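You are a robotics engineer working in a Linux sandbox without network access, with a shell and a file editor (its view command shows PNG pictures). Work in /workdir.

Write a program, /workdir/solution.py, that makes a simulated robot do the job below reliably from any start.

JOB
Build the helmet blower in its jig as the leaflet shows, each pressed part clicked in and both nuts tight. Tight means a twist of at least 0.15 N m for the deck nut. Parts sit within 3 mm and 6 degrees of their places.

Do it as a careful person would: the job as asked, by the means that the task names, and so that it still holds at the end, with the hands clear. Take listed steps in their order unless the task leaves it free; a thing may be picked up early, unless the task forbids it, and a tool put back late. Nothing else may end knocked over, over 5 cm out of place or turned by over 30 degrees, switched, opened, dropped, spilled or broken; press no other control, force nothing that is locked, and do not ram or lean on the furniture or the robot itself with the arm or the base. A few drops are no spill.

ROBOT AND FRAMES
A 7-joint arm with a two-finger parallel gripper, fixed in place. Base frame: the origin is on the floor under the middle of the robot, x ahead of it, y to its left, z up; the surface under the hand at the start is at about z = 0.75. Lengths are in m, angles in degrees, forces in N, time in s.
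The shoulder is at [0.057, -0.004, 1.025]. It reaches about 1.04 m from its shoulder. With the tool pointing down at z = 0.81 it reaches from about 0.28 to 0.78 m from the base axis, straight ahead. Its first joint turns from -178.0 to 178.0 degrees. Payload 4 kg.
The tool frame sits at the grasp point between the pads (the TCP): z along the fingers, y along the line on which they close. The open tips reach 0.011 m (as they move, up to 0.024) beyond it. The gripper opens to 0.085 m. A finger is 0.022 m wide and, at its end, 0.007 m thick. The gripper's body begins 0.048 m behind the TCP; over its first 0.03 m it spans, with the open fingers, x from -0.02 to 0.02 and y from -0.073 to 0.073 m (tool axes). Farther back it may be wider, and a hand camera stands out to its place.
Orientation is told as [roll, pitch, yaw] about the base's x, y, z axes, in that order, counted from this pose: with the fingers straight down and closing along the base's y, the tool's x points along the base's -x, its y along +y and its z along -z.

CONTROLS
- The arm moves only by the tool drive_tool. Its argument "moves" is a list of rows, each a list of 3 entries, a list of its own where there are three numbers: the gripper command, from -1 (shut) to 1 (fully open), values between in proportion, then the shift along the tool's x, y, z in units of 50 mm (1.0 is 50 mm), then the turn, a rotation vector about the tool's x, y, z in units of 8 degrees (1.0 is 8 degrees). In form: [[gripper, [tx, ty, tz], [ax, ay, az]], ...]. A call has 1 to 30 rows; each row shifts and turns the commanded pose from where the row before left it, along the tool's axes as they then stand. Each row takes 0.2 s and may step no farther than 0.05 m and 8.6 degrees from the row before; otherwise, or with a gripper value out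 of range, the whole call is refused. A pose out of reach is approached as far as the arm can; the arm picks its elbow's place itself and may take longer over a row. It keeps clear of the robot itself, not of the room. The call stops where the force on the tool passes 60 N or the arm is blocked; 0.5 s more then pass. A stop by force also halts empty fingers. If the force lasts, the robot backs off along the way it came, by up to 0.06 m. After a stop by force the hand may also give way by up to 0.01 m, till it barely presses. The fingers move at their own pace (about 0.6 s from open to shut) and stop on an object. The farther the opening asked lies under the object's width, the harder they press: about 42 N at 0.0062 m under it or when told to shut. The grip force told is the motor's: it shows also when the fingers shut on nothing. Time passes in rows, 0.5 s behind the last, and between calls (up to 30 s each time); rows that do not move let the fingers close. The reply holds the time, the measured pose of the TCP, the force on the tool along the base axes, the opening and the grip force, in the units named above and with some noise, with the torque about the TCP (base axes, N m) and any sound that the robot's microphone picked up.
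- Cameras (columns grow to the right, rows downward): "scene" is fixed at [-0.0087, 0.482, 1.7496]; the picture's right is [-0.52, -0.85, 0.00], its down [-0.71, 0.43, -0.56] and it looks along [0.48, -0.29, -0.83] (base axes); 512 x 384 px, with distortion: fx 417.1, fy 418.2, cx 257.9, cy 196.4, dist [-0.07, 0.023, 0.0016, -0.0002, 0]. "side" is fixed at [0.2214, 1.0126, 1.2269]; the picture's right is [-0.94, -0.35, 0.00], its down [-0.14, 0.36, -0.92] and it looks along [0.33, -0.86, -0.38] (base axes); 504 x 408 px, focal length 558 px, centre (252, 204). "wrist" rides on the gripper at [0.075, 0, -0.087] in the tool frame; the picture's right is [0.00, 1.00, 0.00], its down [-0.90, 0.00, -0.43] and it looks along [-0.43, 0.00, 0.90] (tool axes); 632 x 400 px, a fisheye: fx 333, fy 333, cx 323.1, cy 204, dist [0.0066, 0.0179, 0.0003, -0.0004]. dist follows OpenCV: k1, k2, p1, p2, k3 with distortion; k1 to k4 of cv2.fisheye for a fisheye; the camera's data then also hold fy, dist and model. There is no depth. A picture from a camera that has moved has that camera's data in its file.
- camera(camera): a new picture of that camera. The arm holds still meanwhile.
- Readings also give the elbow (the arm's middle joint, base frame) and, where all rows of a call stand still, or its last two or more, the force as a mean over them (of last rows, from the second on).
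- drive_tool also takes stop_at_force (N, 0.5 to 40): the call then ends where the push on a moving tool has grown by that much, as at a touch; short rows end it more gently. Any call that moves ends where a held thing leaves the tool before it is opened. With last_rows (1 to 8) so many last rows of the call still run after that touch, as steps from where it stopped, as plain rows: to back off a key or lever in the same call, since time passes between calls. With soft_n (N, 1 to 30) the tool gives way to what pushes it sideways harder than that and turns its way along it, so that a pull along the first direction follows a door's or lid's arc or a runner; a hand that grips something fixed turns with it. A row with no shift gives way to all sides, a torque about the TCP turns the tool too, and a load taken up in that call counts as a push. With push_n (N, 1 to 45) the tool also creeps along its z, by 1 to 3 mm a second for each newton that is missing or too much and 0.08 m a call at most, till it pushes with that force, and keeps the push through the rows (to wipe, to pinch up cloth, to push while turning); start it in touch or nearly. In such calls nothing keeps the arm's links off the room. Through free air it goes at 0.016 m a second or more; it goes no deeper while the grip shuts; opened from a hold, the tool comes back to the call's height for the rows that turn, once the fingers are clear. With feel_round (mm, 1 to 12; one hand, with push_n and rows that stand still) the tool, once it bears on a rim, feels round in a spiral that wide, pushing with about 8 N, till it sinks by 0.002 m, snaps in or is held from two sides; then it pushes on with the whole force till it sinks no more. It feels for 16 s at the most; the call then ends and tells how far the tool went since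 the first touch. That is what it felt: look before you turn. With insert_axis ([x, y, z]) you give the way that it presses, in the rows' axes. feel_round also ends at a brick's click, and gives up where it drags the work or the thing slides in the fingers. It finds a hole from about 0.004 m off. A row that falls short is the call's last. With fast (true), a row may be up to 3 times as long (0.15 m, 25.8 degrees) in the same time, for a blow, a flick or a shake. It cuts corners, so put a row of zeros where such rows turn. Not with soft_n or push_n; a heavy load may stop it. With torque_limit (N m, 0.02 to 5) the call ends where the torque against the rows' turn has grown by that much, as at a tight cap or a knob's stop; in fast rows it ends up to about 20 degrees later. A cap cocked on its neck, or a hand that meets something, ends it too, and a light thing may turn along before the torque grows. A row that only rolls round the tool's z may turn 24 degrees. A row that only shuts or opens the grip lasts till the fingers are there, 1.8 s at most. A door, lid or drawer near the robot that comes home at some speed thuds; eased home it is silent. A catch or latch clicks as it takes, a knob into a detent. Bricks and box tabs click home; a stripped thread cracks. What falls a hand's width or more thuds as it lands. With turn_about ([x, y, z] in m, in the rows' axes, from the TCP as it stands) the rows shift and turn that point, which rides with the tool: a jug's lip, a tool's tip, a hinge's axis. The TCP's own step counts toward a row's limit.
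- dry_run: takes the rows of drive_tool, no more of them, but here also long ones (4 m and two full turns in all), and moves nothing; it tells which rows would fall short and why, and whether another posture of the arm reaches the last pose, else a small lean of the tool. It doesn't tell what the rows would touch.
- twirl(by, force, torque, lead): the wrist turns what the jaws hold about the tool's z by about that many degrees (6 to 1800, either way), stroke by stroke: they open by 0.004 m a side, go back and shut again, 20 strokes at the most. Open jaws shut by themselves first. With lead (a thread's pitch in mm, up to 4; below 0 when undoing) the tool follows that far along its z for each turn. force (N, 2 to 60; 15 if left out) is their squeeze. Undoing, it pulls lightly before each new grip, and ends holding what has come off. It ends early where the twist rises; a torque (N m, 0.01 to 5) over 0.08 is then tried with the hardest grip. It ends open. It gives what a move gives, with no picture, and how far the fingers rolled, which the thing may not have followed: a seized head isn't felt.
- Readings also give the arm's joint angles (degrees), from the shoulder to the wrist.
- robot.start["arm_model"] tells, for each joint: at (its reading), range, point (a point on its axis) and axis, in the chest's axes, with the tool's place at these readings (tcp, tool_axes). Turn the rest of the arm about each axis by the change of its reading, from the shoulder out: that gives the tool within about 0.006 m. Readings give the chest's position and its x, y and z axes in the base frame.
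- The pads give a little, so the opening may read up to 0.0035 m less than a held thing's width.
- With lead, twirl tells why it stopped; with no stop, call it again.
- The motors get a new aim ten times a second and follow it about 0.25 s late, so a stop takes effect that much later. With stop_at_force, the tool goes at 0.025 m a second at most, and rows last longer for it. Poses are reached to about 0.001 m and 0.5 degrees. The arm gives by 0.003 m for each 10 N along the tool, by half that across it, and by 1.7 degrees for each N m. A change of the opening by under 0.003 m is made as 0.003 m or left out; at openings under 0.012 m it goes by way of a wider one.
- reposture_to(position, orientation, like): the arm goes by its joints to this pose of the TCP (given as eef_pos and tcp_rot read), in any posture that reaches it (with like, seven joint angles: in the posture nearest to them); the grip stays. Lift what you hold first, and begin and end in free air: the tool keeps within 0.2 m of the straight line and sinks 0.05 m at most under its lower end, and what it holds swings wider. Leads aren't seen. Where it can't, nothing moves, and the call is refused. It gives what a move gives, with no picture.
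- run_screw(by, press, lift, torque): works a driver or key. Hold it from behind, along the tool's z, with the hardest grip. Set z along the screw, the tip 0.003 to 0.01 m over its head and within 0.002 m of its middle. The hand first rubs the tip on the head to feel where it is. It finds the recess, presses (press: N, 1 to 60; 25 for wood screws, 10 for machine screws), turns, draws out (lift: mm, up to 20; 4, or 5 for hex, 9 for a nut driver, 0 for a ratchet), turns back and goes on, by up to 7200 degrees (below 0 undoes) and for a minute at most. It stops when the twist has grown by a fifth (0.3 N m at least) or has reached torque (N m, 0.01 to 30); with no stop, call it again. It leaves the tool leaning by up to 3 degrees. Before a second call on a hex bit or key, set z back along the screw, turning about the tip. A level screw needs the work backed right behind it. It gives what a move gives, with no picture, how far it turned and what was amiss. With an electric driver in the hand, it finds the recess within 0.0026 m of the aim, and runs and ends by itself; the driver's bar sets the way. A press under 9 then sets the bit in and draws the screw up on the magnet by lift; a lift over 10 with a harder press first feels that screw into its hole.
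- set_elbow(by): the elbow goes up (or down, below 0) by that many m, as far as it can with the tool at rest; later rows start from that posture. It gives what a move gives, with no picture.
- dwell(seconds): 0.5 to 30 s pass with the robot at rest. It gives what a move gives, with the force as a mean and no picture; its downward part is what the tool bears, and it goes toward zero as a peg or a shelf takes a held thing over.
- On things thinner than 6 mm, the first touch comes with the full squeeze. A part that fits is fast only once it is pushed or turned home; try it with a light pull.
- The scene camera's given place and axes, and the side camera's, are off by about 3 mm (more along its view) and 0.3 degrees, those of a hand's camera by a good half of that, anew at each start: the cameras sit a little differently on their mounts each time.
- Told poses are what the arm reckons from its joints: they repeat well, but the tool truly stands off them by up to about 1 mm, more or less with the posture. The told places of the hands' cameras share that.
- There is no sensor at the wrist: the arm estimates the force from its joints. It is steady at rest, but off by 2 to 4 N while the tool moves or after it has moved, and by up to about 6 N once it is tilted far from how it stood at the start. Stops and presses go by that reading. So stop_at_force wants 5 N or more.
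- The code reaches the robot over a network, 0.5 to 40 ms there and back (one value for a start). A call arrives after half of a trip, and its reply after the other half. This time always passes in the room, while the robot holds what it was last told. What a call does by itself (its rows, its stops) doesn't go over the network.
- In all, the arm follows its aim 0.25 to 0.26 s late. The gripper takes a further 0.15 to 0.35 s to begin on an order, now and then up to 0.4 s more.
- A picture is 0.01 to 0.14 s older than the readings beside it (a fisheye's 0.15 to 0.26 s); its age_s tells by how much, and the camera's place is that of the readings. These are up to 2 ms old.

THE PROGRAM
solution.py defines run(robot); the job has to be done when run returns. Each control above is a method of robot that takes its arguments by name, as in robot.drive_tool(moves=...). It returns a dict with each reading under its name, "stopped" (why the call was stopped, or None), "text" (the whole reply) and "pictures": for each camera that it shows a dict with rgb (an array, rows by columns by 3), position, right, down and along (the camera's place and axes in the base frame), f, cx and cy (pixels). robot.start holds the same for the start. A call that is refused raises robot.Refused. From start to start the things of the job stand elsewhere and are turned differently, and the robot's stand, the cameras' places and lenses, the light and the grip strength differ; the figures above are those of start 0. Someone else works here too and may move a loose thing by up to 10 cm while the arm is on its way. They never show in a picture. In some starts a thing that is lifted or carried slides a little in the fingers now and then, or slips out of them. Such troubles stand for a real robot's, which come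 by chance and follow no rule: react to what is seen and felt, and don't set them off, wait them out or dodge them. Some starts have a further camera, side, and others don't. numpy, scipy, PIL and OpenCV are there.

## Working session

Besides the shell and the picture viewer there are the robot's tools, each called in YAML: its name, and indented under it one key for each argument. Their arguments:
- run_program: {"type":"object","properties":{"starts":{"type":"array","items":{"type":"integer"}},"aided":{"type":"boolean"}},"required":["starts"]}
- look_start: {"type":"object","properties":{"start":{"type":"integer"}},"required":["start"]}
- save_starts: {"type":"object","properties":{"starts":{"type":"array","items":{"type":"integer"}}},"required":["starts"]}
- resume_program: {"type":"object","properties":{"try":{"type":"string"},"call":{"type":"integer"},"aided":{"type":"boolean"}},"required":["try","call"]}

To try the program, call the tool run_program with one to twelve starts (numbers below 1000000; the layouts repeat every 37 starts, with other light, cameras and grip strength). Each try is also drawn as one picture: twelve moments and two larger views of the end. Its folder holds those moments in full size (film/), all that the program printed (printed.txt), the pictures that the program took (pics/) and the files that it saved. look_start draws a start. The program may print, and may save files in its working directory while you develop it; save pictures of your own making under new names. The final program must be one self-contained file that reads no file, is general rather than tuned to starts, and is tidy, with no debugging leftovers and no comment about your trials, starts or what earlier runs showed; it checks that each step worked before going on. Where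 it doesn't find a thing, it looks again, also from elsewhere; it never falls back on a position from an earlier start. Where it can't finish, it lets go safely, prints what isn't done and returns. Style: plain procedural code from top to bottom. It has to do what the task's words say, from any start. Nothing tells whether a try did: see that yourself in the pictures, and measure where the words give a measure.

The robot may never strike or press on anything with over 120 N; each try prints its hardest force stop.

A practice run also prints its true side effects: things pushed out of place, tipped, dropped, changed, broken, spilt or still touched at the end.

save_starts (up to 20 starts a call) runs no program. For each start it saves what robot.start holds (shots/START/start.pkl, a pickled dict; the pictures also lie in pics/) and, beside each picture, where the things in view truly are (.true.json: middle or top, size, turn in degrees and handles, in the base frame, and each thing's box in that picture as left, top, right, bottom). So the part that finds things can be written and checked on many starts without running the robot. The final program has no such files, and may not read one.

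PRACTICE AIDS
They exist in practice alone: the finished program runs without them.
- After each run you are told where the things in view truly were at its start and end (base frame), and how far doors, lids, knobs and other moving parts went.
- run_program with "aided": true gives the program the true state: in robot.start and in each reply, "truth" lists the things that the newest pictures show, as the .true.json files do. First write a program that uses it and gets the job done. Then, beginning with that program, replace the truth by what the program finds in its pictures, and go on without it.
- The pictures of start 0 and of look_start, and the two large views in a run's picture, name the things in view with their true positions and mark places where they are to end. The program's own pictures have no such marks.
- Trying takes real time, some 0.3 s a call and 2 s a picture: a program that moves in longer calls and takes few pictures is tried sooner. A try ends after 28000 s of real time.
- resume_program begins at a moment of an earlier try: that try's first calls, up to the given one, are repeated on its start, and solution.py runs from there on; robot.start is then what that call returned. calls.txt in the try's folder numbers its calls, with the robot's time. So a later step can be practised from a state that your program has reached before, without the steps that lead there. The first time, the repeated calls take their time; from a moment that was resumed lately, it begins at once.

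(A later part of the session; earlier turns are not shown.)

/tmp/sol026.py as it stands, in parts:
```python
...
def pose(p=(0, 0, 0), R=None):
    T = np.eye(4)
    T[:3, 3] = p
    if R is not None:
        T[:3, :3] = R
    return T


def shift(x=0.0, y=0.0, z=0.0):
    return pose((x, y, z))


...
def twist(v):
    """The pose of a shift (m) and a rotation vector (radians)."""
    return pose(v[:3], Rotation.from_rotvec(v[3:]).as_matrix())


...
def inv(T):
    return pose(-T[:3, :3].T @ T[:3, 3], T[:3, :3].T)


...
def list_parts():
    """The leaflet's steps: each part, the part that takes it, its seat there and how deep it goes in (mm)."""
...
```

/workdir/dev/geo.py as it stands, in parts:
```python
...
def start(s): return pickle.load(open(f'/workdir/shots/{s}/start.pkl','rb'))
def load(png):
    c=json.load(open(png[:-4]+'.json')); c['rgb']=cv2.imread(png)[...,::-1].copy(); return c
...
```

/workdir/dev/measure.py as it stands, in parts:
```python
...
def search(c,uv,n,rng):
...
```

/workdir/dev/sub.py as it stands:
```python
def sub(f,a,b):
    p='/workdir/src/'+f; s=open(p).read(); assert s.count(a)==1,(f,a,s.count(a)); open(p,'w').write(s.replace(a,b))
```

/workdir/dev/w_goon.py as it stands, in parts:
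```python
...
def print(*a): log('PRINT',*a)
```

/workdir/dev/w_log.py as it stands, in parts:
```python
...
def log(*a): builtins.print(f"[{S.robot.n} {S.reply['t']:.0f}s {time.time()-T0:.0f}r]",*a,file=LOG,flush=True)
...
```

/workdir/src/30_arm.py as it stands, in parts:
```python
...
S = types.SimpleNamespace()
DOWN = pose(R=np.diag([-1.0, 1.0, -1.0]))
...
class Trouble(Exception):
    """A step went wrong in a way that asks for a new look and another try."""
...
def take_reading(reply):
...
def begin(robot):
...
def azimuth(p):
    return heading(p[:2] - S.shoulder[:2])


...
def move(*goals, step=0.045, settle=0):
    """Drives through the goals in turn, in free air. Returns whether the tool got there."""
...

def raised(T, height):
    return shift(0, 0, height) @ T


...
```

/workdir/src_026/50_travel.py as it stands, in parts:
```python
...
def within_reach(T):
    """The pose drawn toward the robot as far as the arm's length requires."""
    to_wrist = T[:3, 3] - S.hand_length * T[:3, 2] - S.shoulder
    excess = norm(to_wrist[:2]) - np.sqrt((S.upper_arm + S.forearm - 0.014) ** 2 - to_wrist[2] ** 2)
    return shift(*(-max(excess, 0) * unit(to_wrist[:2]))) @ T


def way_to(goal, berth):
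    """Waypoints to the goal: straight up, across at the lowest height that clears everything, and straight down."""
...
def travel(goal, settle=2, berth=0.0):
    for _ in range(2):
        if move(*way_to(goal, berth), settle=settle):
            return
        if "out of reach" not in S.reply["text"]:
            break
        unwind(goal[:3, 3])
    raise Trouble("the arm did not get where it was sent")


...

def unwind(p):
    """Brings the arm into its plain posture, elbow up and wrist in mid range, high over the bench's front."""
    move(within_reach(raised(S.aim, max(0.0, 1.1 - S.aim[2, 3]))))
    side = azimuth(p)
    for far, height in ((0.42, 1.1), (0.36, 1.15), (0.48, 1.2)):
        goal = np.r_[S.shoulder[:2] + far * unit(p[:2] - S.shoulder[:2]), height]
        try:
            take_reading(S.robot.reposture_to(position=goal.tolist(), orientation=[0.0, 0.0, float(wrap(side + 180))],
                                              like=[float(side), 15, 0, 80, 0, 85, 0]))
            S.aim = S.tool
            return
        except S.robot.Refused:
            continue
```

```bash
cd /workdir && sed -n '320,352p' runs/027_start269/calls_full.txt | cut -c1-330; grep -n "reposture" runs/027_start269/calls_full.txt | cut -c1-250; python3 -c "
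import pickle
s=pickle.load(open('shots/10/start.pkl','rb')); print(s['arm_model']['range']); print(s['text'][:1500])"; grep -c "miss" runs/02[2457]_*/log.txt | awk -F: '$2>0' | tr '\n' ' '
```

```text
320 camera {'camera': 'wrist'}  | taken
321 drive_tool {'moves': 12} 612.8 [0.014, -0.5027, 0.8032] [-24.0, 35.3, 46.7] [-1.2, -0.6, 1.0] [-0.05, -0.07, 0.31] 0.0607 0.1 [-77.8, 41.7, 23.6, 135.5, 18.6, -39.1, -54.9] | mean force: [-1.09, -0.31, 1.05]
322 camera {'camera': 'wrist'}  | taken
323 drive_tool {'moves': 30} 621.4 [-0.0154, -0.5441, 0.8088] [0.2, 62.0, -180.0] [-0.7, -1.8, -0.7] [-0.22, -0.07, 0.26] 0.0236 0.0 [-125.9, 72.9, -7.8, 56.3, 137.9, -91.4, -43.8] | mean force: [-1.01, -1.68, 0.03]
324 drive_tool {'moves': 1} 622.1 [-0.0153, -0.544, 0.8089] [0.2, 62.0, -180.0] [-0.8, -1.9, -0.6] [-0.23, -0.07, 0.26] 0.0236 0.0 [-125.9, 72.8, -7.8, 56.3, 137.9, -91.4, -43.8] | mean force: [-0.66, -1.86, -0.57]
325 camera {'camera': 'wrist'}  | taken
326 drive_tool {'moves': 1} 623.1 [-0.0154, -0.5447, 0.8035] [0.0, 62.1, -179.6] [0.7, 0.4, 0.8] [-0.37, 0.26, 0.1] 0.0236 0.0 [-125.6, 73.8, -7.6, 55.1, 138.1, -92.0, -43.8] | 
327 drive_tool {'moves': 7, 'stop_at_force': 8} 625.0 [-0.0153, -0.545, 0.7769] [0.1, 62.0, -179.5] [-2.2, -1.4, 1.6] [-0.29, 0.25, 0.4] 0.0236 0.0 [-125.8, 76.6, -8.2, 53.9, 138.9, -90.7, -42.8] | 
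328 drive_tool {'moves': 3} 626.5 [-0.0153, -0.545, 0.777] [0.1, 62.0, -179.5] [-2.2, -1.4, 1.7] [-0.28, 0.25, 0.38] 0.0139 33.5 [-125.8, 76.6, -8.2, 53.9, 138.8, -90.7, -42.8] | mean force: [-2.23, -1.41, 1.69]
329 drive_tool {'moves': 3} 627.6 [-0.0153, -0.5449, 0.7972] [0.1, 62.0, -179.6] [0.5, -1.6, 0.1] [-0.26, 0.27, 0.04] 0.0139 32.8 [-125.7, 74.4, -7.9, 54.9, 138.4, -91.5, -43.6] | 
330 drive_tool {'moves': 24} 633.5 [0.001, -0.5538, 0.8226] [-2.0, -27.9, 62.3] [1.6, -0.1, 0.2] [-0.09, 0.05, 0.15] 0.0139 32.9 [-84.0, 78.2, 75.1, 40.6, 109.4, -117.5, -175.1] | 
331 drive_tool {'moves': 2} 634.4 [0.0009, -0.5539, 0.8226] [-2.0, -27.9, 62.4] [1.7, -0.1, 0.3] [-0.09, 0.07, 0.15] 0.0139 33.3 [-84.0, 78.2, 75.0, 40.6, 109.4, -117.4, -175.1] | mean force: [1.7, -0.11, 0.39]
332 drive_tool {'moves': 2} 635.3 [0.0009, -0.5539, 0.8227] [-1.5, -27.6, 62.1] [2.0, 0.3, -0.2] [-0.08, 0.16, 0.2] 0.0139 32.6 [-83.7, 78.2, 75.3, 40.8, 109.7, -117.3, -175.2] | 
333 drive_tool {'moves': 2} 636.2 [0.001, -0.5539, 0.8227] [-1.5, -27.6, 62.1] [1.8, 0.2, 0.0] [-0.1, 0.15, 0.19] 0.0139 33.3 [-83.7, 78.2, 75.3, 40.8, 109.7, -117.3, -175.2] | mean force: [1.91, 0.25, -0.05]
334 drive_tool {'moves': 2} 637.1 [0.0009, -0.5528, 0.8227] [-1.5, -27.6, 61.6] [1.4, -1.4, 0.1] [0.04, 0.15, 0.12] 0.0139 33.1 [-83.5, 78.1, 75.3, 41.4, 109.7, -117.1, -175.2] | 
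335 drive_tool {'moves': 2} 638.1 [0.0008, -0.5527, 0.8226] [-1.5, -27.6, 61.6] [1.4, -1.5, 0.2] [0.06, 0.17, 0.13] 0.0139 33.1 [-83.5, 78.1, 75.3, 41.4, 109.7, -117.1, -175.2] | mean force: [1.39, -1.46, 0.15]
336 drive_tool {'moves': 3} 639.2 [0.0008, -0.5527, 0.8226] [-1.5, -27.6, 61.6] [1.3, -1.5, 0.0] [0.06, 0.15, 0.14] 0.0139 33.7 [-83.5, 78.1, 75.3, 41.4, 109.7, -117.1, -175.2] | mean force: [1.4, -1.47, 0.16]
337 drive_tool {'moves': 3} 640.3 [0.0005, -0.551, 0.8429] [-1.1, -27.2, 61.4] [1.2, -0.8, 0.1] [-0.16, 0.18, 0.02] 0.0139 32.8 [-83.4, 75.8, 73.9, 41.6, 112.4, -117.6, -175.6] | out of reach, approached as far as the arm can: row 3 (row 3: joint 6, 7 at its end (1 is at the shoulder); short by 0.011 m and 0.0 degrees)
338 drive_tool {'moves': 3} 641.4 [0.0005, -0.551, 0.8429] [-1.1, -27.2, 61.4] [1.0, -0.7, 0.1] [-0.16, 0.16, 0.01] 0.0139 33.3 [-83.4, 75.8, 74.0, 41.6, 112.3, -117.5, -175.6] | mean force: [1.11, -0.81, -0.02]
339 drive_tool {'moves': 3} 642.5 [0.0004, -0.5492, 0.8623] [-1.4, -26.8, 62.0] [2.4, 0.3, -0.2] [-0.26, 0.31, 0.03] 0.0139 32.9 [-83.5, 73.2, 71.4, 41.9, 115.7, -117.5, -175.4] | out of reach, approached as far as the arm can: row 3 (row 3: joint 6, 7 at its end (1 is at the shoulder); short by 0.011 m and 0.0 degrees)
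340 drive_tool {'moves': 5} 643.3 [0.0017, -0.5489, 0.8608] [-1.4, -26.8, 61.5] [0.5, -1.1, 1.7] [-0.26, 0.2, 0.05] 0.0139 33.0 [-83.3, 73.2, 71.4, 42.4, 115.5, -117.2, -175.7] | out of reach, approached as far as the arm can: row 1 (row 1: joint 6, 7 at its end (1 is at the shoulder); short by 0.016 m and 5.0 degrees)
341 drive_tool {'moves': 6} 644.2 [0.0021, -0.5391, 0.9001] [-1.8, -26.4, 61.5] [0.5, 1.1, -0.1] [-0.21, 0.03, -0.15] 0.0139 33.1 [-83.1, 68.1, 67.6, 44.2, 121.3, -117.7, -175.5] | out of reach, approached as far as the arm can: row 2 (row 2: joint 6, 7 at its end (1 is at the shoulder); short by 0.041 m and 0.0 degrees)
342 drive_tool {'moves': 5} 644.9 [0.0038, -0.5395, 0.8957] [-2.2, -26.0, 61.1] [2.1, -1.0, 1.5] [-0.05, 0.28, 0.2] 0.0139 33.6 [-82.5, 68.3, 68.3, 45.7, 120.5, -116.9, -175.2] | out of reach, approached as far as the arm can: row 1 (row 1: joint 6, 7 at its end (1 is at the shoulder); short by 0.022 m and 4.0 degrees)
343 drive_tool {'moves': 5} 645.6 [0.005, -0.5348, 0.9159] [-2.1, -25.9, 61.2] [0.4, -0.1, -1.7] [-0.15, -0.05, 0.08] 0.0139 33.1 [-82.4, 66.1, 67.3, 45.8, 122.6, -117.7, -175.5] | out of reach, approached as far as the arm can: row 1 (row 1: joint 6, 7 at its end (1 is at the shoulder); short by 0.021 m and 0.0 degrees)
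344 drive_tool {'moves': 3} 646.7 [0.0048, -0.5347, 0.9159] [-2.2, -25.8, 61.2] [0.0, -0.1, -2.7] [-0.06, -0.11, 0.06] 0.0139 33.1 [-82.3, 66.0, 67.3, 46.1, 122.6, -117.5, -175.3] | mean force: [-0.04, -0.1, -2.53]
345 drive_tool {'moves': 3} 647.6 [0.0037, -0.5326, 0.9249] [-2.4, -25.4, 61.3] [0.0, 0.0, -0.6] [-0.09, -0.13, -0.12] 0.0139 33.1 [-82.1, 65.0, 67.7, 46.6, 123.0, -117.8, -174.9] | out of reach, approached as far as the arm can: row 2 (row 2: joint 6, 7 at its end (1 is at the shoulder); short by 0.011 m and 0.0 degrees)
346 drive_tool {'moves': 3} 648.8 [0.0038, -0.5326, 0.9247] [-2.4, -25.4, 61.3] [0.1, 0.2, -0.6] [-0.13, -0.12, -0.13] 0.0139 32.8 [-82.1, 65.1, 67.6, 46.6, 122.9, -117.8, -174.9] | mean force: [0.09, 0.1, -0.69]
347 drive_tool {'moves': 3} 649.7 [0.0041, -0.5311, 0.9341] [-2.7, -25.1, 61.4] [0.6, 0.1, 0.4] [-0.12, 0.0, -0.05] 0.0139 33.3 [-82.3, 63.5, 65.7, 46.8, 124.9, -117.4, -175.3] | out of reach, approached as far as the arm can: row 2 (row 2: joint 6, 7 at its end (1 is at the shoulder); short by 0.011 m and 0.0 degrees)
348 drive_tool {'moves': 5} 650.5 [0.0053, -0.533, 0.9292] [-2.6, -25.1, 60.9] [0.0, -0.5, -0.7] [0.07, 0.05, 0.09] 0.0139 32.9 [-81.9, 64.5, 67.6, 47.0, 123.0, -117.7, -175.3] | out of reach, approached as far as the arm can: row 1 (row 1: joint 6, 7 at its end (1 is at the shoulder); short by 0.028 m and 4.0 degrees)
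349 drive_tool {'moves': 4} 651.2 [0.0059, -0.5299, 0.9393] [-2.9, -24.7, 61.0] [0.4, -0.4, 0.0] [-0.23, 0.04, 0.02] 0.0139 33.1 [-81.5, 63.3, 68.0, 47.8, 123.5, -117.9, -174.8] | out of reach, approached as far as the arm can: row 1 (row 1: joint 6, 7 at its end (1 is at the shoulder); short by 0.033 m and 0.0 degrees)
350 drive_tool {'moves': 5} 651.9 [0.0068, -0.5309, 0.934] [-2.9, -24.7, 60.5] [0.7, -1.0, -0.1] [-0.04, -0.02, 0.28] 0.0139 33.1 [-81.4, 63.7, 67.9, 48.3, 123.2, -117.4, -175.2] | out of reach, approached as far as the arm can: row 1 (row 1: joint 6, 7 at its end (1 is at the shoulder); short by 0.029 m and 4.0 degrees)
351 drive_tool {'moves': 4} 652.6 [0.0076, -0.5281, 0.9437] [-2.9, -24.5, 60.5] [0.9, 1.6, 0.3] [-0.39, -0.03, -0.03] 0.0139 33.2 [-81.1, 62.7, 68.3, 48.5, 123.6, -117.9, -175.1] | out of reach, approached as far as the arm can: row 1 (row 1: joint 6, 7 at its end (1 is at the shoulder); short by 0.032 m and 0.0 degrees)
352 drive_tool {'moves': 3} 653.8 [0.0072, -0.528, 0.9438] [-2.9, -24.5, 60.5] [0.9, 1.7, -0.1] [-0.39, -0.02, -0.03] 0.0139 33.4 [-81.1, 62.8, 68.3, 48.4, 123.6, -118.0, -175.1] | mean force: [0.9, 1.65, -0.03]
2:2 reposture_to {'position': [0.40828238596420297, -0.23458412808477944, 1.1], 'orientation': [0.0, 0.0, 146.04555039752586], 'like': [-33.954449602474135, 15, 0, 80, 0, 85, 0]} 7.7 [0.4087, -0.2343, 1.1006] [0.1, -0.1, 146.0] [1.5, 0.5, 0.0] [-0.3,
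[[-175.0, 175.0], [-126.0, 126.0], [-175.0, 175.0], [2.0, 145.0], [-175.0, 175.0], [-117.0, 117.0], [-175.0, 175.0]]
t: 0.0
eef_pos: [0.0676, -0.4547, 1.0446]
tcp_rot: [0.0, 0.0, 0.0]
ft_force: [0.0, 0.0, 0.0]
wrist_torque: [0.0, 0.0, 0.0]
gripper_width: 0.0851
grip_force: 0.0
joint angles: [-89.1, 20.5, 0.2, 81.4, -0.1, 78.1, -90.7]
elbow: [0.0569, -0.147, 1.419]
chest position: [-0.0, -0.0001, 1.0249]
chest axes: [[1.0, 0.0002, 0.0], [-0.0002, 1.0, 0.0], [0.0, 0.0, 1.0]]
runs/022_start184/log.txt:3 runs/022_start192/log.txt:3 runs/022_start195/log.txt:7 runs/022_start196/log.txt:7 runs/022_start199/log.txt:2 runs/022_start200/log.txt:8 runs/022_start201/log.txt:2 runs/022_start202/log.txt:48 runs/022_start203/log.txt:2 runs/022_start205/log.txt:4 runs/022_start206/log.txt:5 runs/022_start214/log.txt:9 runs/024_start222/log.txt:3 runs/024_start223/log.txt:5 runs/024_start224/log.txt:8 runs/024_start225/log.txt:6 runs/024_start226/log.txt:4 runs/024_start227/log.txt:5 runs/024_start228/log.txt:5 runs/024_start245/log.txt:4 runs/024_start246/log.txt:3 runs/024_start247/log.txt:6 runs/024_start249/log.txt:3 runs/024_start250/log.txt:2 runs/025_start230/log.txt:6 runs/025_start231/log.txt:3 runs/025_start234/log.txt:4 runs/025_start235/log.txt:2 runs/025_start241/log.txt:7 runs/025_start244/log.txt:4 runs/025_start248/log.txt:4 runs/025_start252/log.txt:7 runs/025_start253/log.txt:6 runs/025_start254/log.txt:6 runs/025_start255/log.txt:4 runs/025_start256/log.txt:6 runs/027_start269/log.txt:4 runs/027_start270/log.txt:4 runs/027_start274/log.txt:3 runs/027_start277/log.txt:2 runs/027_start288/log.txt:6 runs/027_start294/log.txt:3 
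```

```bash
cd /workdir && sed -n '312,323p' runs/027_start269/calls_full.txt | cut -c1-200; cat > dev/j1.py <<'EOF'
import glob,re,numpy as np
tot=0
for f in sorted(glob.glob('/workdir/runs/0[12]*/calls_full.txt')):
    Q=[];n=[];oor=0;rep=0
    for l in open(f):
        m=re.search(r'(\[[^\[\]]*\]) \|',l)
        if m and m.group(1).count(',')==6: Q.append(eval(m.group(1))); n.append(int(l.split()[0]))
        oor+='out of reach' in l; rep+='reposture' in l
    if not Q: continue
    Q=np.array(Q); tot+=1
    neg=Q[:,5]<0
    if neg.any() or oor>0 or rep>1: print(f.split('/')[-2],'neg',neg.sum(),[n[i] for i in np.flatnonzero(np.diff(neg.astype(int)))+1][:8],'minj6',Q[:,5].min(),'max|j5|',np.abs(Q[:,4]).max(),'max|j3|',np.abs(Q[:,2]).max(),'max|j7|',np.abs(Q[:,6]).max(),'oor',oor,'rep',rep)
print(tot)
EOF
python3 dev/j1.py
```

```text
312 drive_tool {'moves': 3} 596.5 [0.3723, -0.4444, 0.8165] [-0.3, 0.1, 135.4] [1.3, 0.0, -1.4] [-0.11, 0.16, -0.21] 0.024 44.1 [-78.4, 53.6, -44.1, 82.5, 39.9, 60.2, -18.8] | 
313 drive_tool {'moves': 15} 600.1 [0.0077, -0.5436, 0.8258] [0.2, 0.2, 90.0] [0.2, -0.2, -0.3] [-0.05, -0.03, 0.06] 0.024 43.7 [-114.9, 50.2, -36.0, 81.8, 32.4, 58.3, -18.5] | 
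314 drive_tool {'moves': 7, 'stop_at_force': 8} 602.0 [0.0073, -0.5444, 0.7972] [-0.3, 0.2, 90.0] [0.6, 0.4, -0.7] [-0.1, 0.0, 0.06] 0.024 44.2 [-115.1, 52.9, -35.8, 82.7, 34.2, 55.3, -19.4] | 
315 drive_tool {'moves': 10, 'stop_at_force': 6} 604.1 [0.0074, -0.5442, 0.786] [-0.3, 0.2, 90.0] [1.4, -0.2, 2.0] [-0.12, 0.29, 0.27] 0.024 44.1 [-114.8, 53.8, -35.1, 83.1, 34.6, 53.9, -19.7] | stopp
316 drive_tool {'moves': 3} 605.6 [0.0074, -0.5443, 0.786] [-0.3, 0.2, 90.0] [1.5, -0.2, 1.6] [-0.12, 0.29, 0.27] 0.0336 0.0 [-114.8, 53.8, -35.1, 83.1, 34.6, 53.9, -19.7] | mean force: [1.44, -0.2, 1
317 drive_tool {'moves': 4} 606.9 [0.0072, -0.5437, 0.8266] [-0.3, 0.2, 90.0] [0.1, -1.1, 0.4] [0.03, -0.01, -0.05] 0.0336 0.0 [-115.3, 50.2, -36.3, 81.7, 32.0, 58.3, -17.9] | 
318 drive_tool {'moves': 3} 608.4 [0.0072, -0.5437, 0.8266] [-0.3, 0.2, 90.0] [0.2, -0.9, 0.3] [0.01, 0.01, -0.05] 0.0607 0.0 [-115.3, 50.2, -36.3, 81.7, 32.0, 58.3, -17.9] | mean force: [0.14, -0.93,
319 drive_tool {'moves': 3} 609.7 [0.0082, -0.5381, 0.8215] [-0.3, 0.1, 84.5] [-0.3, -0.6, -0.6] [-0.01, -0.17, 0.1] 0.0607 0.1 [-114.7, 49.6, -34.6, 83.3, 30.8, 56.6, -22.9] | mean force: [-0.24, -0.
320 camera {'camera': 'wrist'}  | taken
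321 drive_tool {'moves': 12} 612.8 [0.014, -0.5027, 0.8032] [-24.0, 35.3, 46.7] [-1.2, -0.6, 1.0] [-0.05, -0.07, 0.31] 0.0607 0.1 [-77.8, 41.7, 23.6, 135.5, 18.6, -39.1, -54.9] | mean force: [-1.09, -
322 camera {'camera': 'wrist'}  | taken
323 drive_tool {'moves': 30} 621.4 [-0.0154, -0.5441, 0.8088] [0.2, 62.0, -180.0] [-0.7, -1.8, -0.7] [-0.22, -0.07, 0.26] 0.0236 0.0 [-125.9, 72.9, -7.8, 56.3, 137.9, -91.4, -43.8] | mean force: [-1.0
010_start11 neg 0 [] minj6 3.5 max|j5| 86.2 max|j3| 118.8 max|j7| 175.6 oor 21 rep 0
011_start38 neg 6 [62, 69, 102, 104] minj6 -28.9 max|j5| 175.0 max|j3| 96.7 max|j7| 172.2 oor 0 rep 1
011_start40 neg 10 [42, 44, 65, 67, 88, 90, 110, 112] minj6 -38.3 max|j5| 77.6 max|j3| 66.9 max|j7| 117.8 oor 0 rep 1
011_start41 neg 19 [82, 90, 203, 205, 230, 234, 265, 267] minj6 -61.0 max|j5| 108.7 max|j3| 118.4 max|j7| 126.1 oor 2 rep 2
011_start42 neg 4 [42, 44, 65, 67, 110, 112, 238, 240] minj6 -29.5 max|j5| 55.1 max|j3| 66.3 max|j7| 107.9 oor 0 rep 1
011_start43 neg 24 [51, 58, 60, 62, 83, 85, 107, 109] minj6 -49.6 max|j5| 41.5 max|j3| 53.0 max|j7| 138.4 oor 0 rep 1
011_start45 neg 9 [42, 44, 89, 91, 111, 113, 142, 149] minj6 -33.6 max|j5| 40.5 max|j3| 50.1 max|j7| 111.3 oor 0 rep 1
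011_start46 neg 3 [42, 44, 66, 68, 119, 121] minj6 -33.5 max|j5| 41.4 max|j3| 41.7 max|j7| 113.1 oor 0 rep 1
011_start47 neg 19 [65, 67, 89, 91, 139, 146, 210, 213] minj6 -39.2 max|j5| 46.7 max|j3| 64.9 max|j7| 141.2 oor 0 rep 1
011_start49 neg 12 [51, 58, 60, 62, 83, 85, 107, 109] minj6 -34.5 max|j5| 87.9 max|j3| 75.1 max|j7| 111.6 oor 0 rep 1
011_start50 neg 9 [42, 44, 65, 67, 111, 113, 153, 160] minj6 -34.6 max|j5| 57.0 max|j3| 71.0 max|j7| 114.9 oor 0 rep 1
011_start67 neg 19 [107, 109, 130, 132, 167, 169, 232, 234] minj6 -39.4 max|j5| 100.6 max|j3| 59.2 max|j7| 119.3 oor 0 rep 1
012_start44 neg 21 [81, 86, 88, 90, 114, 116, 142, 144] minj6 -28.7 max|j5| 57.7 max|j3| 73.3 max|j7| 135.0 oor 0 rep 1
012_start51 neg 29 [152, 154, 219, 221, 263, 268, 322, 324] minj6 -55.4 max|j5| 135.0 max|j3| 75.5 max|j7| 146.7 oor 0 rep 1
012_start53 neg 7 [318, 320, 485, 487, 515, 517, 540, 542] minj6 -26.0 max|j5| 56.1 max|j3| 72.3 max|j7| 144.6 oor 0 rep 1
012_start54 neg 17 [69, 71, 125, 127, 171, 177, 219, 225] minj6 -51.9 max|j5| 55.2 max|j3| 65.1 max|j7| 131.9 oor 0 rep 1
012_start55 neg 13 [43, 45, 64, 66, 121, 123, 161, 166] minj6 -36.4 max|j5| 57.8 max|j3| 72.8 max|j7| 125.2 oor 0 rep 1
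012_start57 neg 11 [59, 65, 532, 534, 562, 564, 587, 589] minj6 -43.1 max|j5| 140.4 max|j3| 86.2 max|j7| 141.0 oor 0 rep 1
012_start58 neg 15 [54, 59, 61, 63, 148, 150, 272, 274] minj6 -42.3 max|j5| 55.7 max|j3| 70.4 max|j7| 120.3 oor 0 rep 1
012_start60 neg 25 [67, 69, 95, 97, 127, 129, 156, 159] minj6 -39.2 max|j5| 64.2 max|j3| 72.1 max|j7| 134.9 oor 0 rep 1
012_start61 neg 19 [72, 80, 112, 114, 139, 141, 171, 173] minj6 -37.4 max|j5| 59.6 max|j3| 72.4 max|j7| 115.6 oor 0 rep 1
012_start62 neg 12 [92, 94, 123, 125, 165, 170, 194, 196] minj6 -48.7 max|j5| 56.1 max|j3| 71.6 max|j7| 121.3 oor 0 rep 1
012_start64 neg 9 [81, 83, 486, 488, 513, 515, 543, 545] minj6 -25.9 max|j5| 57.3 max|j3| 74.8 max|j7| 146.4 oor 0 rep 1
012_start65 neg 22 [44, 50, 82, 84, 176, 181, 205, 207] minj6 -36.3 max|j5| 62.7 max|j3| 76.3 max|j7| 147.0 oor 0 rep 1
013_start68 neg 6 [44, 46, 61, 67] minj6 -38.2 max|j5| 140.6 max|j3| 88.0 max|j7| 172.2 oor 0 rep 1
013_start70 neg 1 [148, 150] minj6 -27.8 max|j5| 46.8 max|j3| 44.7 max|j7| 133.8 oor 0 rep 1
013_start71 neg 19 [110, 112, 214, 219, 262, 268, 303, 305] minj6 -52.8 max|j5| 38.6 max|j3| 65.3 max|j7| 139.7 oor 0 rep 1
013_start72 neg 24 [50, 54, 71, 77, 204, 206, 269, 271] minj6 -39.3 max|j5| 52.2 max|j3| 81.1 max|j7| 157.9 oor 0 rep 1
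013_start73 neg 36 [52, 76, 105, 108, 131, 136, 138, 140] minj6 -117.8 max|j5| 139.4 max|j3| 124.4 max|j7| 175.4 oor 2 rep 2
013_start77 neg 12 [42, 44, 112, 114, 140, 143, 167, 169] minj6 -39.9 max|j5| 38.6 max|j3| 53.6 max|j7| 133.5 oor 0 rep 1
013_start79 neg 12 [76, 78, 112, 117, 255, 260, 262, 264] minj6 -20.9 max|j5| 63.4 max|j3| 70.5 max|j7| 128.3 oor 0 rep 1
013_start80 neg 3 [217, 219, 370, 373] minj6 -13.2 max|j5| 51.4 max|j3| 50.5 max|j7| 136.3 oor 0 rep 1
013_start82 neg 2 [295, 298] minj6 -22.2 max|j5| 42.9 max|j3| 62.8 max|j7| 145.7 oor 0 rep 1
013_start83 neg 6 [117, 122, 396, 398] minj6 -26.0 max|j5| 50.8 max|j3| 39.7 max|j7| 112.4 oor 0 rep 1
014_start105 neg 38 [153, 159, 200, 202, 275, 281, 288, 291] minj6 -28.2 max|j5| 65.2 max|j3| 69.0 max|j7| 138.9 oor 0 rep 1
014_start107 neg 32 [44, 46, 93, 99, 131, 133, 159, 161] minj6 -54.1 max|j5| 61.3 max|j3| 55.8 max|j7| 162.0 oor 0 rep 1
014_start108 neg 21 [72, 78, 117, 119, 145, 147, 209, 214] minj6 -96.1 max|j5| 68.9 max|j3| 78.9 max|j7| 121.8 oor 0 rep 1
014_start109 neg 33 [50, 55, 57, 59, 270, 272, 273, 275] minj6 -53.9 max|j5| 171.2 max|j3| 94.6 max|j7| 175.3 oor 0 rep 1
014_start110 neg 1 [421] minj6 -21.8 max|j5| 95.3 max|j3| 90.3 max|j7| 143.1 oor 0 rep 1
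014_start85 neg 42 [42, 44, 50, 55, 57, 59, 174, 183] minj6 -77.1 max|j5| 133.0 max|j3| 105.6 max|j7| 175.5 oor 0 rep 1
014_start86 neg 122 [189, 191, 201, 203, 214, 227, 230, 232] minj6 -104.9 max|j5| 138.3 max|j3| 104.0 max|j7| 176.0 oor 16 rep 9
014_start87 neg 1 [44, 46] minj6 -3.2 max|j5| 33.0 max|j3| 45.9 max|j7| 149.8 oor 0 rep 1
014_start88 neg 30 [102, 107, 109, 111, 224, 229, 336, 360] minj6 -117.8 max|j5| 146.4 max|j3| 128.3 max|j7| 175.5 oor 2 rep 2
014_start91 neg 16 [72, 74, 76, 78, 209, 215, 289, 291] minj6 -38.4 max|j5| 50.8 max|j3| 70.0 max|j7| 132.9 oor 0 rep 1
014_start92 neg 4 [266, 268, 369, 372, 471] minj6 -27.3 max|j5| 84.2 max|j3| 120.9 max|j7| 128.2 oor 4 rep 3
014_start94 neg 21 [59, 65, 103, 105, 124, 130, 228, 234] minj6 -48.6 max|j5| 118.1 max|j3| 84.8 max|j7| 160.9 oor 0 rep 1
015_start111 neg 8 [65, 67, 446, 448, 470, 472, 495, 497] minj6 -33.8 max|j5| 63.4 max|j3| 74.6 max|j7| 142.2 oor 0 rep 1
015_start112 neg 22 [61, 67, 102, 104, 127, 129, 148, 150] minj6 -108.3 max|j5| 140.6 max|j3| 114.5 max|j7| 175.6 oor 2 rep 2
015_start113 neg 13 [119, 121, 207, 212, 214, 216, 552, 557] minj6 -40.3 max|j5| 54.2 max|j3| 65.6 max|j7| 138.5 oor 0 rep 1
015_start114 neg 22 [44, 46, 69, 71, 99, 101, 120, 122] minj6 -117.4 max|j5| 140.4 max|j3| 122.8 max|j7| 175.2 oor 2 rep 2
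015_start115 neg 22 [52, 58, 169, 175, 212, 217, 219, 221] minj6 -69.2 max|j5| 145.0 max|j3| 72.5 max|j7| 143.1 oor 0 rep 1
015_start116 neg 11 [44, 46, 72, 74, 126, 128, 267, 273] minj6 -41.1 max|j5| 61.1 max|j3| 77.5 max|j7| 152.2 oor 0 rep 1
015_start117 neg 33 [50, 55, 57, 59, 82, 84, 110, 112] minj6 -47.6 max|j5| 56.6 max|j3| 67.8 max|j7| 122.9 oor 0 rep 1
015_start119 neg 9 [94, 96, 115, 117, 174, 179, 212, 214] minj6 -43.8 max|j5| 57.7 max|j3| 68.9 max|j7| 161.7 oor 0 rep 1
015_start120 neg 11 [42, 44, 70, 72, 120, 122, 153, 158] minj6 -33.3 max|j5| 55.4 max|j3| 68.2 max|j7| 112.0 oor 0 rep 1
015_start121 neg 29 [71, 73, 99, 101, 146, 151, 219, 222] minj6 -38.1 max|j5| 54.5 max|j3| 66.0 max|j7| 143.2 oor 0 rep 1
015_start122 neg 31 [42, 44, 50, 55, 57, 59, 84, 86] minj6 -65.3 max|j5| 65.9 max|j3| 73.0 max|j7| 156.5 oor 0 rep 1
015_start123 neg 18 [50, 55, 57, 59, 83, 85, 132, 134] minj6 -34.1 max|j5| 53.4 max|j3| 65.2 max|j7| 136.8 oor 0 rep 1
016_start124 neg 19 [42, 44, 67, 70, 85, 87, 134, 136] minj6 -34.9 max|j5| 113.0 max|j3| 73.1 max|j7| 147.4 oor 0 rep 1
016_start126 neg 23 [48, 51, 66, 70, 96, 98, 124, 126] minj6 -56.9 max|j5| 60.9 max|j3| 70.8 max|j7| 124.9 oor 0 rep 1
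016_start130 neg 86 [44, 50, 139, 212, 237, 239, 278, 284] minj6 -108.2 max|j5| 133.9 max|j3| 100.1 max|j7| 175.7 oor 2 rep 2
016_start133 neg 23 [65, 71, 103, 105, 131, 133, 152, 154] minj6 -70.6 max|j5| 55.8 max|j3| 70.5 max|j7| 115.4 oor 0 rep 1
016_start137 neg 22 [54, 59, 61, 63, 115, 117, 180, 186] minj6 -53.9 max|j5| 57.0 max|j3| 69.5 max|j7| 116.2 oor 0 rep 1
016_start140 neg 43 [62, 68, 128, 130, 193, 210, 259, 264] minj6 -117.4 max|j5| 158.7 max|j3| 117.5 max|j7| 175.4 oor 2 rep 2
016_start141 neg 18 [83, 85, 111, 113, 132, 134, 155, 157] minj6 -37.2 max|j5| 59.9 max|j3| 66.4 max|j7| 124.1 oor 0 rep 1
016_start142 neg 30 [42, 44, 59, 65, 100, 102, 149, 151] minj6 -117.3 max|j5| 159.9 max|j3| 119.0 max|j7| 175.3 oor 2 rep 2
016_start143 neg 22 [52, 57, 59, 61, 84, 86, 110, 112] minj6 -42.6 max|j5| 56.4 max|j3| 70.8 max|j7| 117.4 oor 0 rep 1
016_start144 neg 26 [44, 46, 72, 74, 97, 99, 118, 120] minj6 -62.4 max|j5| 56.8 max|j3| 71.2 max|j7| 129.1 oor 0 rep 1
016_start145 neg 9 [69, 71, 122, 124, 160, 166, 197, 199] minj6 -32.9 max|j5| 56.5 max|j3| 68.8 max|j7| 138.0 oor 0 rep 1
016_start146 neg 26 [50, 55, 57, 59, 127, 129, 148, 150] minj6 -54.1 max|j5| 60.2 max|j3| 75.3 max|j7| 134.5 oor 0 rep 1
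018_start148 neg 99 [297, 305, 314, 320, 356, 358, 426, 459] minj6 -99.3 max|j5| 172.4 max|j3| 152.4 max|j7| 175.4 oor 1 rep 2
018_start150 neg 492 [303, 309, 318, 324, 366, 371, 407, 409] minj6 -52.8 max|j5| 107.6 max|j3| 98.4 max|j7| 171.2 oor 0 rep 1
018_start152 neg 7 [179, 181, 299, 307] minj6 -43.2 max|j5| 56.6 max|j3| 79.0 max|j7| 138.7 oor 0 rep 1
018_start155 neg 311 [301, 303, 344, 352, 423, 425, 438, 581] minj6 -117.8 max|j5| 151.0 max|j3| 115.5 max|j7| 175.4 oor 2 rep 2
018_start158 neg 478 [309, 315, 324, 330, 472, 517, 519, 564] minj6 -89.5 max|j5| 166.5 max|j3| 109.6 max|j7| 175.4 oor 2 rep 2
018_start159 neg 209 [401, 403, 500, 585, 591, 634, 638, 681] minj6 -63.3 max|j5| 171.3 max|j3| 118.2 max|j7| 175.2 oor 0 rep 1
018_start163 neg 388 [322, 324, 367, 369, 414, 416, 431, 476] minj6 -89.0 max|j5| 159.3 max|j3| 94.8 max|j7| 171.3 oor 0 rep 1
018_start177 neg 78 [366, 371, 373, 375, 424, 469, 471, 495] minj6 -64.6 max|j5| 56.1 max|j3| 67.6 max|j7| 138.3 oor 2 rep 2
021_start152 neg 2 [124, 126, 150, 152] minj6 -16.5 max|j5| 36.0 max|j3| 79.0 max|j7| 138.7 oor 0 rep 1
021_start155 neg 3 [94, 96, 164, 166] minj6 -3.5 max|j5| 31.4 max|j3| 48.9 max|j7| 140.8 oor 0 rep 1
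021_start159 neg 1 [130, 132] minj6 -22.8 max|j5| 37.9 max|j3| 61.5 max|j7| 163.8 oor 0 rep 1
021_start163 neg 18 [88, 90, 93, 95, 134, 136, 175, 177] minj6 -41.3 max|j5| 50.4 max|j3| 81.6 max|j7| 129.0 oor 2 rep 2
021_start177 neg 18 [146, 151, 153, 155, 197, 205, 215, 223] minj6 -55.5 max|j5| 52.2 max|j3| 52.7 max|j7| 138.3 oor 2 rep 2
022_start184 neg 55 [50, 107, 129, 131, 188, 190, 355, 357] minj6 -117.8 max|j5| 132.8 max|j3| 125.6 max|j7| 175.5 oor 2 rep 2
022_start192 neg 29 [52, 57, 59, 61, 88, 90, 117, 119] minj6 -45.2 max|j5| 127.1 max|j3| 88.8 max|j7| 137.9 oor 0 rep 1
022_start195 neg 26 [112, 114, 141, 143, 186, 191, 281, 284] minj6 -37.2 max|j5| 54.7 max|j3| 64.0 max|j7| 151.0 oor 0 rep 1
022_start196 neg 30 [52, 57, 59, 61, 163, 172, 195, 197] minj6 -117.5 max|j5| 150.0 max|j3| 123.2 max|j7| 175.6 oor 2 rep 2
022_start199 neg 53 [187, 244, 525, 527, 554, 556, 583, 585] minj6 -117.8 max|j5| 155.4 max|j3| 120.5 max|j7| 175.4 oor 2 rep 2
022_start200 neg 33 [43, 45, 69, 71, 98, 100, 123, 125] minj6 -58.7 max|j5| 128.9 max|j3| 70.9 max|j7| 118.9 oor 2 rep 2
022_start201 neg 8 [116, 118, 317, 319, 480, 482, 511, 513] minj6 -26.0 max|j5| 64.5 max|j3| 84.8 max|j7| 143.2 oor 0 rep 1
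022_start202 neg 7 [71, 73, 137, 139, 163, 169] minj6 -34.5 max|j5| 31.8 max|j3| 47.4 max|j7| 129.3 oor 0 rep 1
022_start203 neg 12 [42, 44, 68, 70, 118, 120, 148, 153] minj6 -34.7 max|j5| 57.3 max|j3| 76.0 max|j7| 136.7 oor 0 rep 1
022_start205 neg 17 [63, 69, 190, 196, 400, 402, 544, 546] minj6 -49.2 max|j5| 73.0 max|j3| 76.2 max|j7| 140.4 oor 0 rep 1
022_start206 neg 15 [54, 59, 61, 63, 135, 137, 245, 247] minj6 -43.2 max|j5| 55.2 max|j3| 68.0 max|j7| 118.7 oor 0 rep 1
022_start214 neg 55 [63, 69, 131, 133, 177, 179, 244, 249] minj6 -101.3 max|j5| 144.6 max|j3| 106.5 max|j7| 175.5 oor 4 rep 3
023_start205 neg 5 [83, 87, 109, 112] minj6 -22.5 max|j5| 63.0 max|j3| 55.0 max|j7| 140.4 oor 0 rep 1
024_start222 neg 8 [63, 65, 454, 456, 478, 480, 504, 506] minj6 -38.8 max|j5| 63.5 max|j3| 74.1 max|j7| 134.5 oor 0 rep 1
024_start223 neg 26 [62, 68, 104, 106, 133, 135, 158, 160] minj6 -81.6 max|j5| 73.4 max|j3| 79.9 max|j7| 134.4 oor 0 rep 1
024_start224 neg 16 [122, 124, 222, 228, 230, 232, 545, 547] minj6 -36.8 max|j5| 52.2 max|j3| 63.1 max|j7| 128.9 oor 0 rep 1
024_start225 neg 19 [47, 49, 73, 75, 102, 104, 123, 125] minj6 -37.7 max|j5| 137.2 max|j3| 76.6 max|j7| 164.0 oor 0 rep 1
024_start226 neg 22 [53, 59, 137, 139, 163, 166, 204, 210] minj6 -76.0 max|j5| 65.6 max|j3| 83.9 max|j7| 153.2 oor 0 rep 1
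024_start227 neg 11 [72, 75, 137, 139, 286, 292, 358, 360] minj6 -48.0 max|j5| 113.7 max|j3| 68.8 max|j7| 134.3 oor 0 rep 1
024_start228 neg 33 [52, 58, 60, 62, 86, 88, 115, 117] minj6 -48.5 max|j5| 56.7 max|j3| 68.7 max|j7| 139.0 oor 0 rep 1
024_start245 neg 43 [72, 74, 98, 100, 127, 129, 150, 169] minj6 -96.7 max|j5| 139.8 max|j3| 103.9 max|j7| 175.5 oor 2 rep 2
024_start246 neg 12 [70, 78, 112, 114, 162, 164, 320, 322] minj6 -40.4 max|j5| 54.3 max|j3| 65.7 max|j7| 124.4 oor 0 rep 1
024_start247 neg 15 [97, 99, 118, 120, 151, 157, 181, 183] minj6 -49.5 max|j5| 56.0 max|j3| 74.5 max|j7| 142.7 oor 0 rep 1
024_start249 neg 14 [79, 81, 373, 379, 522, 524, 546, 548] minj6 -29.9 max|j5| 65.3 max|j3| 84.6 max|j7| 139.9 oor 0 rep 1
024_start250 neg 23 [44, 50, 79, 81, 162, 168, 192, 194] minj6 -36.6 max|j5| 58.8 max|j3| 73.9 max|j7| 146.5 oor 0 rep 1
025_start230 neg 12 [48, 51, 124, 126, 145, 147, 177, 183] minj6 -38.0 max|j5| 53.4 max|j3| 73.1 max|j7| 139.7 oor 0 rep 1
025_start231 neg 13 [42, 44, 68, 70, 118, 120, 147, 153] minj6 -35.1 max|j5| 55.1 max|j3| 66.9 max|j7| 111.1 oor 0 rep 1
025_start234 neg 25 [52, 58, 60, 62, 87, 89, 141, 143] minj6 -34.7 max|j5| 62.6 max|j3| 63.4 max|j7| 119.8 oor 0 rep 1
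025_start235 neg 19 [42, 44, 69, 71, 98, 100, 135, 137] minj6 -34.6 max|j5| 55.6 max|j3| 66.2 max|j7| 156.1 oor 0 rep 1
025_start241 neg 29 [49, 55, 90, 92, 140, 142, 179, 185] minj6 -53.6 max|j5| 51.0 max|j3| 61.5 max|j7| 120.4 oor 0 rep 1
025_start244 neg 24 [63, 69, 103, 105, 150, 152, 180, 186] minj6 -77.0 max|j5| 143.8 max|j3| 70.8 max|j7| 164.9 oor 0 rep 1
025_start248 neg 23 [55, 61, 63, 65, 115, 117, 171, 177] minj6 -39.3 max|j5| 59.3 max|j3| 66.5 max|j7| 123.0 oor 0 rep 1
025_start252 neg 25 [138, 144, 146, 148, 199, 201, 220, 222] minj6 -52.7 max|j5| 140.3 max|j3| 70.1 max|j7| 141.4 oor 0 rep 1
025_start253 neg 31 [43, 45, 61, 67, 101, 103, 155, 157] minj6 -117.9 max|j5| 163.9 max|j3| 119.1 max|j7| 175.5 oor 2 rep 2
025_start254 neg 25 [50, 56, 58, 60, 86, 88, 115, 117] minj6 -33.5 max|j5| 66.4 max|j3| 78.1 max|j7| 115.9 oor 0 rep 1
025_start255 neg 39 [45, 47, 74, 76, 103, 105, 124, 126] minj6 -58.7 max|j5| 74.8 max|j3| 72.4 max|j7| 137.1 oor 0 rep 1
025_start256 neg 13 [68, 71, 88, 93, 136, 138, 178, 184] minj6 -38.6 max|j5| 60.9 max|j3| 74.1 max|j7| 150.8 oor 0 rep 1
027_start269 neg 175 [68, 70, 94, 96, 141, 147, 213, 216] minj6 -118.3 max|j5| 142.9 max|j3| 82.7 max|j7| 175.9 oor 109 rep 1
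027_start270 neg 75 [52, 112, 138, 140, 171, 177, 199, 202] minj6 -108.8 max|j5| 147.8 max|j3| 114.9 max|j7| 175.5 oor 2 rep 2
027_start274 neg 50 [42, 44, 68, 70, 97, 99, 118, 120] minj6 -60.2 max|j5| 60.5 max|j3| 73.2 max|j7| 127.6 oor 4 rep 3
027_start277 neg 13 [42, 44, 68, 70, 115, 117, 145, 151] minj6 -35.8 max|j5| 66.6 max|j3| 82.3 max|j7| 143.7 oor 0 rep 1
027_start288 neg 56 [63, 69, 132, 134, 174, 176, 261, 267] minj6 -101.7 max|j5| 146.1 max|j3| 108.6 max|j7| 175.5 oor 4 rep 3
027_start294 neg 27 [50, 56, 58, 60, 133, 135, 158, 160] minj6 -48.7 max|j5| 70.1 max|j3| 74.6 max|j7| 141.7 oor 0 rep 1
134
```

```bash
cd /workdir && cat > dev/j2.py <<'EOF'
import glob,re,numpy as np,pickle
eps=[];bad=[]
for f in sorted(glob.glob('/workdir/runs/02[2457]*/calls_full.txt')):
    cur=None
    for l in open(f):
        m=re.search(r'(\[[^\[\]]*\]) \|',l)
        if not(m and m.group(1).count(',')==6): continue
        q=eval(m.group(1)); fl=abs(q[4])>100 and q[5]<-30
        if 'out of reach' in l and '269' not in f: bad.append(q)
        if fl and cur is None: cur=[f.split('/')[-2][1:3]+'_'+f.split('start')[1][:3],int(l.split()[0]),0,False]; eps.append(cur)
        if fl: cur[2]+=1; cur[3]|='out of reach' in l
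        else: cur=None
print(len(glob.glob('/workdir/runs/02[2457]*/calls_full.txt')),[tuple(e) for e in eps])
print(np.round(bad[1::2]).astype(int).tolist())
EOF
python3 dev/j2.py; python3 -c "
import pickle
s=pickle.load(open('/workdir/shots/10/start.pkl','rb')); print({k:v for k,v in s['arm_model'].items() if k in ('at','tcp','tool_axes')}, s['arm_model'].keys())"
```

```text
42 [('22_184', 55, 1, False), ('22_184', 59, 19, False), ('22_184', 83, 19, False), ('22_184', 106, 1, True), ('22_196', 168, 1, False), ('22_199', 192, 1, False), ('22_199', 196, 42, True), ('22_214', 306, 11, False), ('24_245', 150, 16, False), ('24_245', 172, 1, False), ('25_253', 225, 7, False), ('25_253', 234, 1, True), ('27_269', 323, 157, True), ('27_270', 58, 1, False), ('27_270', 62, 16, False), ('27_270', 83, 24, False), ('27_288', 325, 12, False)]
[[18, 79, 126, 105, 104, -118, -175], [-19, 86, 123, 98, 90, -118, -176], [45, 73, 120, 94, 111, -118, -175], [0, 58, 9, 36, -4, 117, 5], [-47, 82, 106, 106, 94, -100, -175], [-96, 58, 3, 30, -5, 118, -3], [-97, 76, -104, 40, -83, -97, 176], [-48, 78, 119, 92, 105, -118, -175], [18, 82, 115, 99, 94, -109, -176], [-1, 60, 2, 36, 0, 118, 2], [2, 59, -10, 35, 4, 118, -10], [-47, 82, 109, 105, 94, -102, -175], [-99, 57, -10, 30, 4, 118, -6]]
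{'at': [-89.13, 20.48, 0.15, 81.42, -0.06, 78.09, -90.7], 'tcp': [0.0675, -0.4548, 0.0198], 'tool_axes': [[-1.0, -0.0002, -0.0001], [-0.0002, 1.0, -0.0002], [0.0001, -0.0002, -1.0]]} dict_keys(['at', 'range', 'point', 'axis', 'slides', 'tcp', 'tool_axes'])
```

```bash
cd /workdir && cat > /tmp/e.py <<'EOF'
exec(open('dev/sub.py').read())
s=open('src/50_travel.py').read()
old=s[s.index('def unwind(p):'):]
sub('50_travel.py', old, '''def unwind(p):
    """Brings the arm into its plain posture, elbow up and wrist in mid range, high over the bench's front.
    If that can not be done in one move it goes step by step, the arm first and then the wrist."""
    move(within_reach(raised(S.aim, max(0.0, 1.1 - S.aim[2, 3]))))
    now, plain = np.array(S.reply["joint angles"]), np.array([azimuth(p), 15, 0, 80, 0, 85, 0])
    if not take_posture(plain):
        lifted = np.r_[plain[:4], 0.9 * now[4:]]
        for joints in np.vstack([np.linspace(now, lifted, 5)[1:], np.linspace(lifted, plain, 6)[1:]]):
            take_posture(joints)
''')
sub('50_travel.py', '''    for _ in range(2):
        if move(*way_to(goal, berth), settle=settle):
            return
        if "out of reach" not in S.reply["text"]:
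            break
        unwind(goal[:3, 3])
    raise Trouble("the arm did not get where it was sent")
''', '''    """Goes to the goal over the top of things, by way of the plain posture if the arm has got into an awkward one."""
    arrived = move(*way_to(goal, berth), settle=settle)
    if wrist_is_mirrored() if arrived else at_a_joints_end():
        log("unwind", arrived, S.reply["joint angles"])  #D
        unwind(goal[:3, 3])
        arrived = move(*way_to(goal, berth), settle=settle)
    if not arrived:
        raise Trouble("the arm did not get where it was sent")
''')
sub('30_arm.py', '''def raised(T, height):''', '''def take_posture(joints):
    """Goes by the joints to these angles. Returns whether the robot would."""
    arm = S.robot.start["arm_model"]
    T = pose(S.robot.start["chest position"], np.transpose(S.robot.start["chest axes"]))
    for angle, point, axis in zip(np.radians(joints - arm["at"]), np.array(arm["point"]), np.array(arm["axis"])):
        T = T @ twist(np.r_[point, angle * axis]) @ shift(*-point)
    T = T @ pose(arm["tcp"], np.transpose(arm["tool_axes"])) @ inv(DOWN)
    angles = Rotation.from_matrix(T[:3, :3]).as_euler("xyz", degrees=True)
    try:
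        take_reading(S.robot.reposture_to(position=T[:3, 3].tolist(), orientation=angles.tolist(), like=joints.tolist()))
    except S.robot.Refused as refusal:
        log("refused", np.round(joints), refusal)  #D
        return False
    S.aim = S.tool
    return True


def wrist_is_mirrored():
    """Whether the wrist has swung over into its other posture, in which it soon meets the ends of its joints."""
    return abs(S.reply["joint angles"][4]) > 100 and S.reply["joint angles"][5] < -30


def at_a_joints_end():
    low, high = np.transpose(S.robot.start["arm_model"]["range"])
    joints = np.array(S.reply["joint angles"])
    return "out of reach" in S.reply["text"] or np.minimum(joints - low, high - joints).min() < 1


def raised(T, height):''')
EOF
python3 /tmp/e.py; cat > dev/w_post.py <<'EOF'
def job(robot):
    begin(robot); list_parts()
    side=-70.0
    p=np.r_[S.shoulder[:2]+0.5*np.array([np.cos(np.radians(side)),np.sin(np.radians(side))]),0.8]
    unwind(p); log('plain',S.reply['joint angles'],S.reply['eef_pos'],S.reply['tcp_rot'])
    plain=np.array([side,15,0,80,0,85,0])
    for bad in ([-81.1,62.8,68.3,48.4,123.6,-116,-173],[-47,72,106,86,94,-100,-173],[-97,66,-104,40,-83,-97,173],[-90,45,-8,56,138,-91,-44]):
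        bad=np.array(bad,float); lifted=np.r_[plain[:4],bad[4:]]
        for q in np.vstack([np.linspace(plain,lifted,5)[1:],np.linspace(lifted,bad,4)[1:]]): take_posture(q)
        log('bad',S.reply['joint angles'],S.reply['eef_pos'],wrist_is_mirrored(),at_a_joints_end())
        unwind(p); log('back',S.reply['joint angles'],S.reply['eef_pos'])
_run=job
EOF
python3 dev/build.py w_fmt.py w_log.py w_goon.py w_post.py
```

```text
2284 lines
```

run_program:
  starts: [269]
  aided: true

```text
start 269: the program ran to its end; ended at 139 s after 38 calls; force stops 0; side effects: none; picture: runs/028_start269/film.png
truly, at the start (base frame, m): air filter middle [0.423, -0.623, 0.756], turned -27.0 degrees; air filter middle [0.284, -0.652, 0.78], turned -135.0 degrees; blower deck middle [0.534, -0.346, 0.785], turned -135.0 degrees; heater ring middle [0.274, -0.699, 0.771], turned 50.0 degrees; fan motor middle [0.253, -0.564, 0.777], turned -135.0 degrees; fan middle [0.201, -0.619, 0.767], turned -135.0 degrees; thermal cutout middle [0.162, -0.706, 0.763], turned -31.0 degrees; timer middle [0.03, -0.719, 0.766], turned -150.0 degrees; deck nut middle [0.47, -0.277, 0.756], turned -164.0 degrees; deck nut middle [0.6, -0.211, 0.762], turned 104.0 degrees; air duct middle [0.221, -0.733, 0.784], turned 40.0 degrees; nozzle guard middle [0.136, -0.769, 0.774], turned -50.0 degrees; timer wheel middle [0.115, -0.698, 0.763], turned -54.0 degrees; liner prop middle [0.626, -0.265, 0.798], turned -135.0 degrees; liner prop middle [0.661, -0.3, 0.798], turned -135.0 degrees; liner prop middle [0.665, -0.226, 0.798], turned -135.0 degrees
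truly, at the end (base frame, m): air filter middle [0.423, -0.623, 0.756], turned -27.0 degrees; air filter middle [0.284, -0.652, 0.78], turned -135.0 degrees; blower deck middle [0.534, -0.346, 0.785], turned -135.0 degrees; heater ring middle [0.274, -0.699, 0.771], turned 50.0 degrees; fan motor middle [0.253, -0.564, 0.777], turned -135.0 degrees; fan middle [0.201, -0.619, 0.767], turned -135.0 degrees; thermal cutout middle [0.162, -0.706, 0.763], turned -31.0 degrees; timer middle [0.03, -0.719, 0.766], turned -150.0 degrees; deck nut middle [0.47, -0.277, 0.756], turned -164.0 degrees; deck nut middle [0.6, -0.211, 0.762], turned 104.0 degrees; air duct middle [0.221, -0.733, 0.784], turned 40.0 degrees; nozzle guard middle [0.136, -0.769, 0.774], turned -50.0 degrees; timer wheel middle [0.115, -0.698, 0.763], turned -54.0 degrees; liner prop middle [0.626, -0.265, 0.798], turned -135.0 degrees; liner prop middle [0.661, -0.3, 0.798], turned -135.0 degrees; liner prop middle [0.665, -0.226, 0.798], turned -135.0 degrees
```

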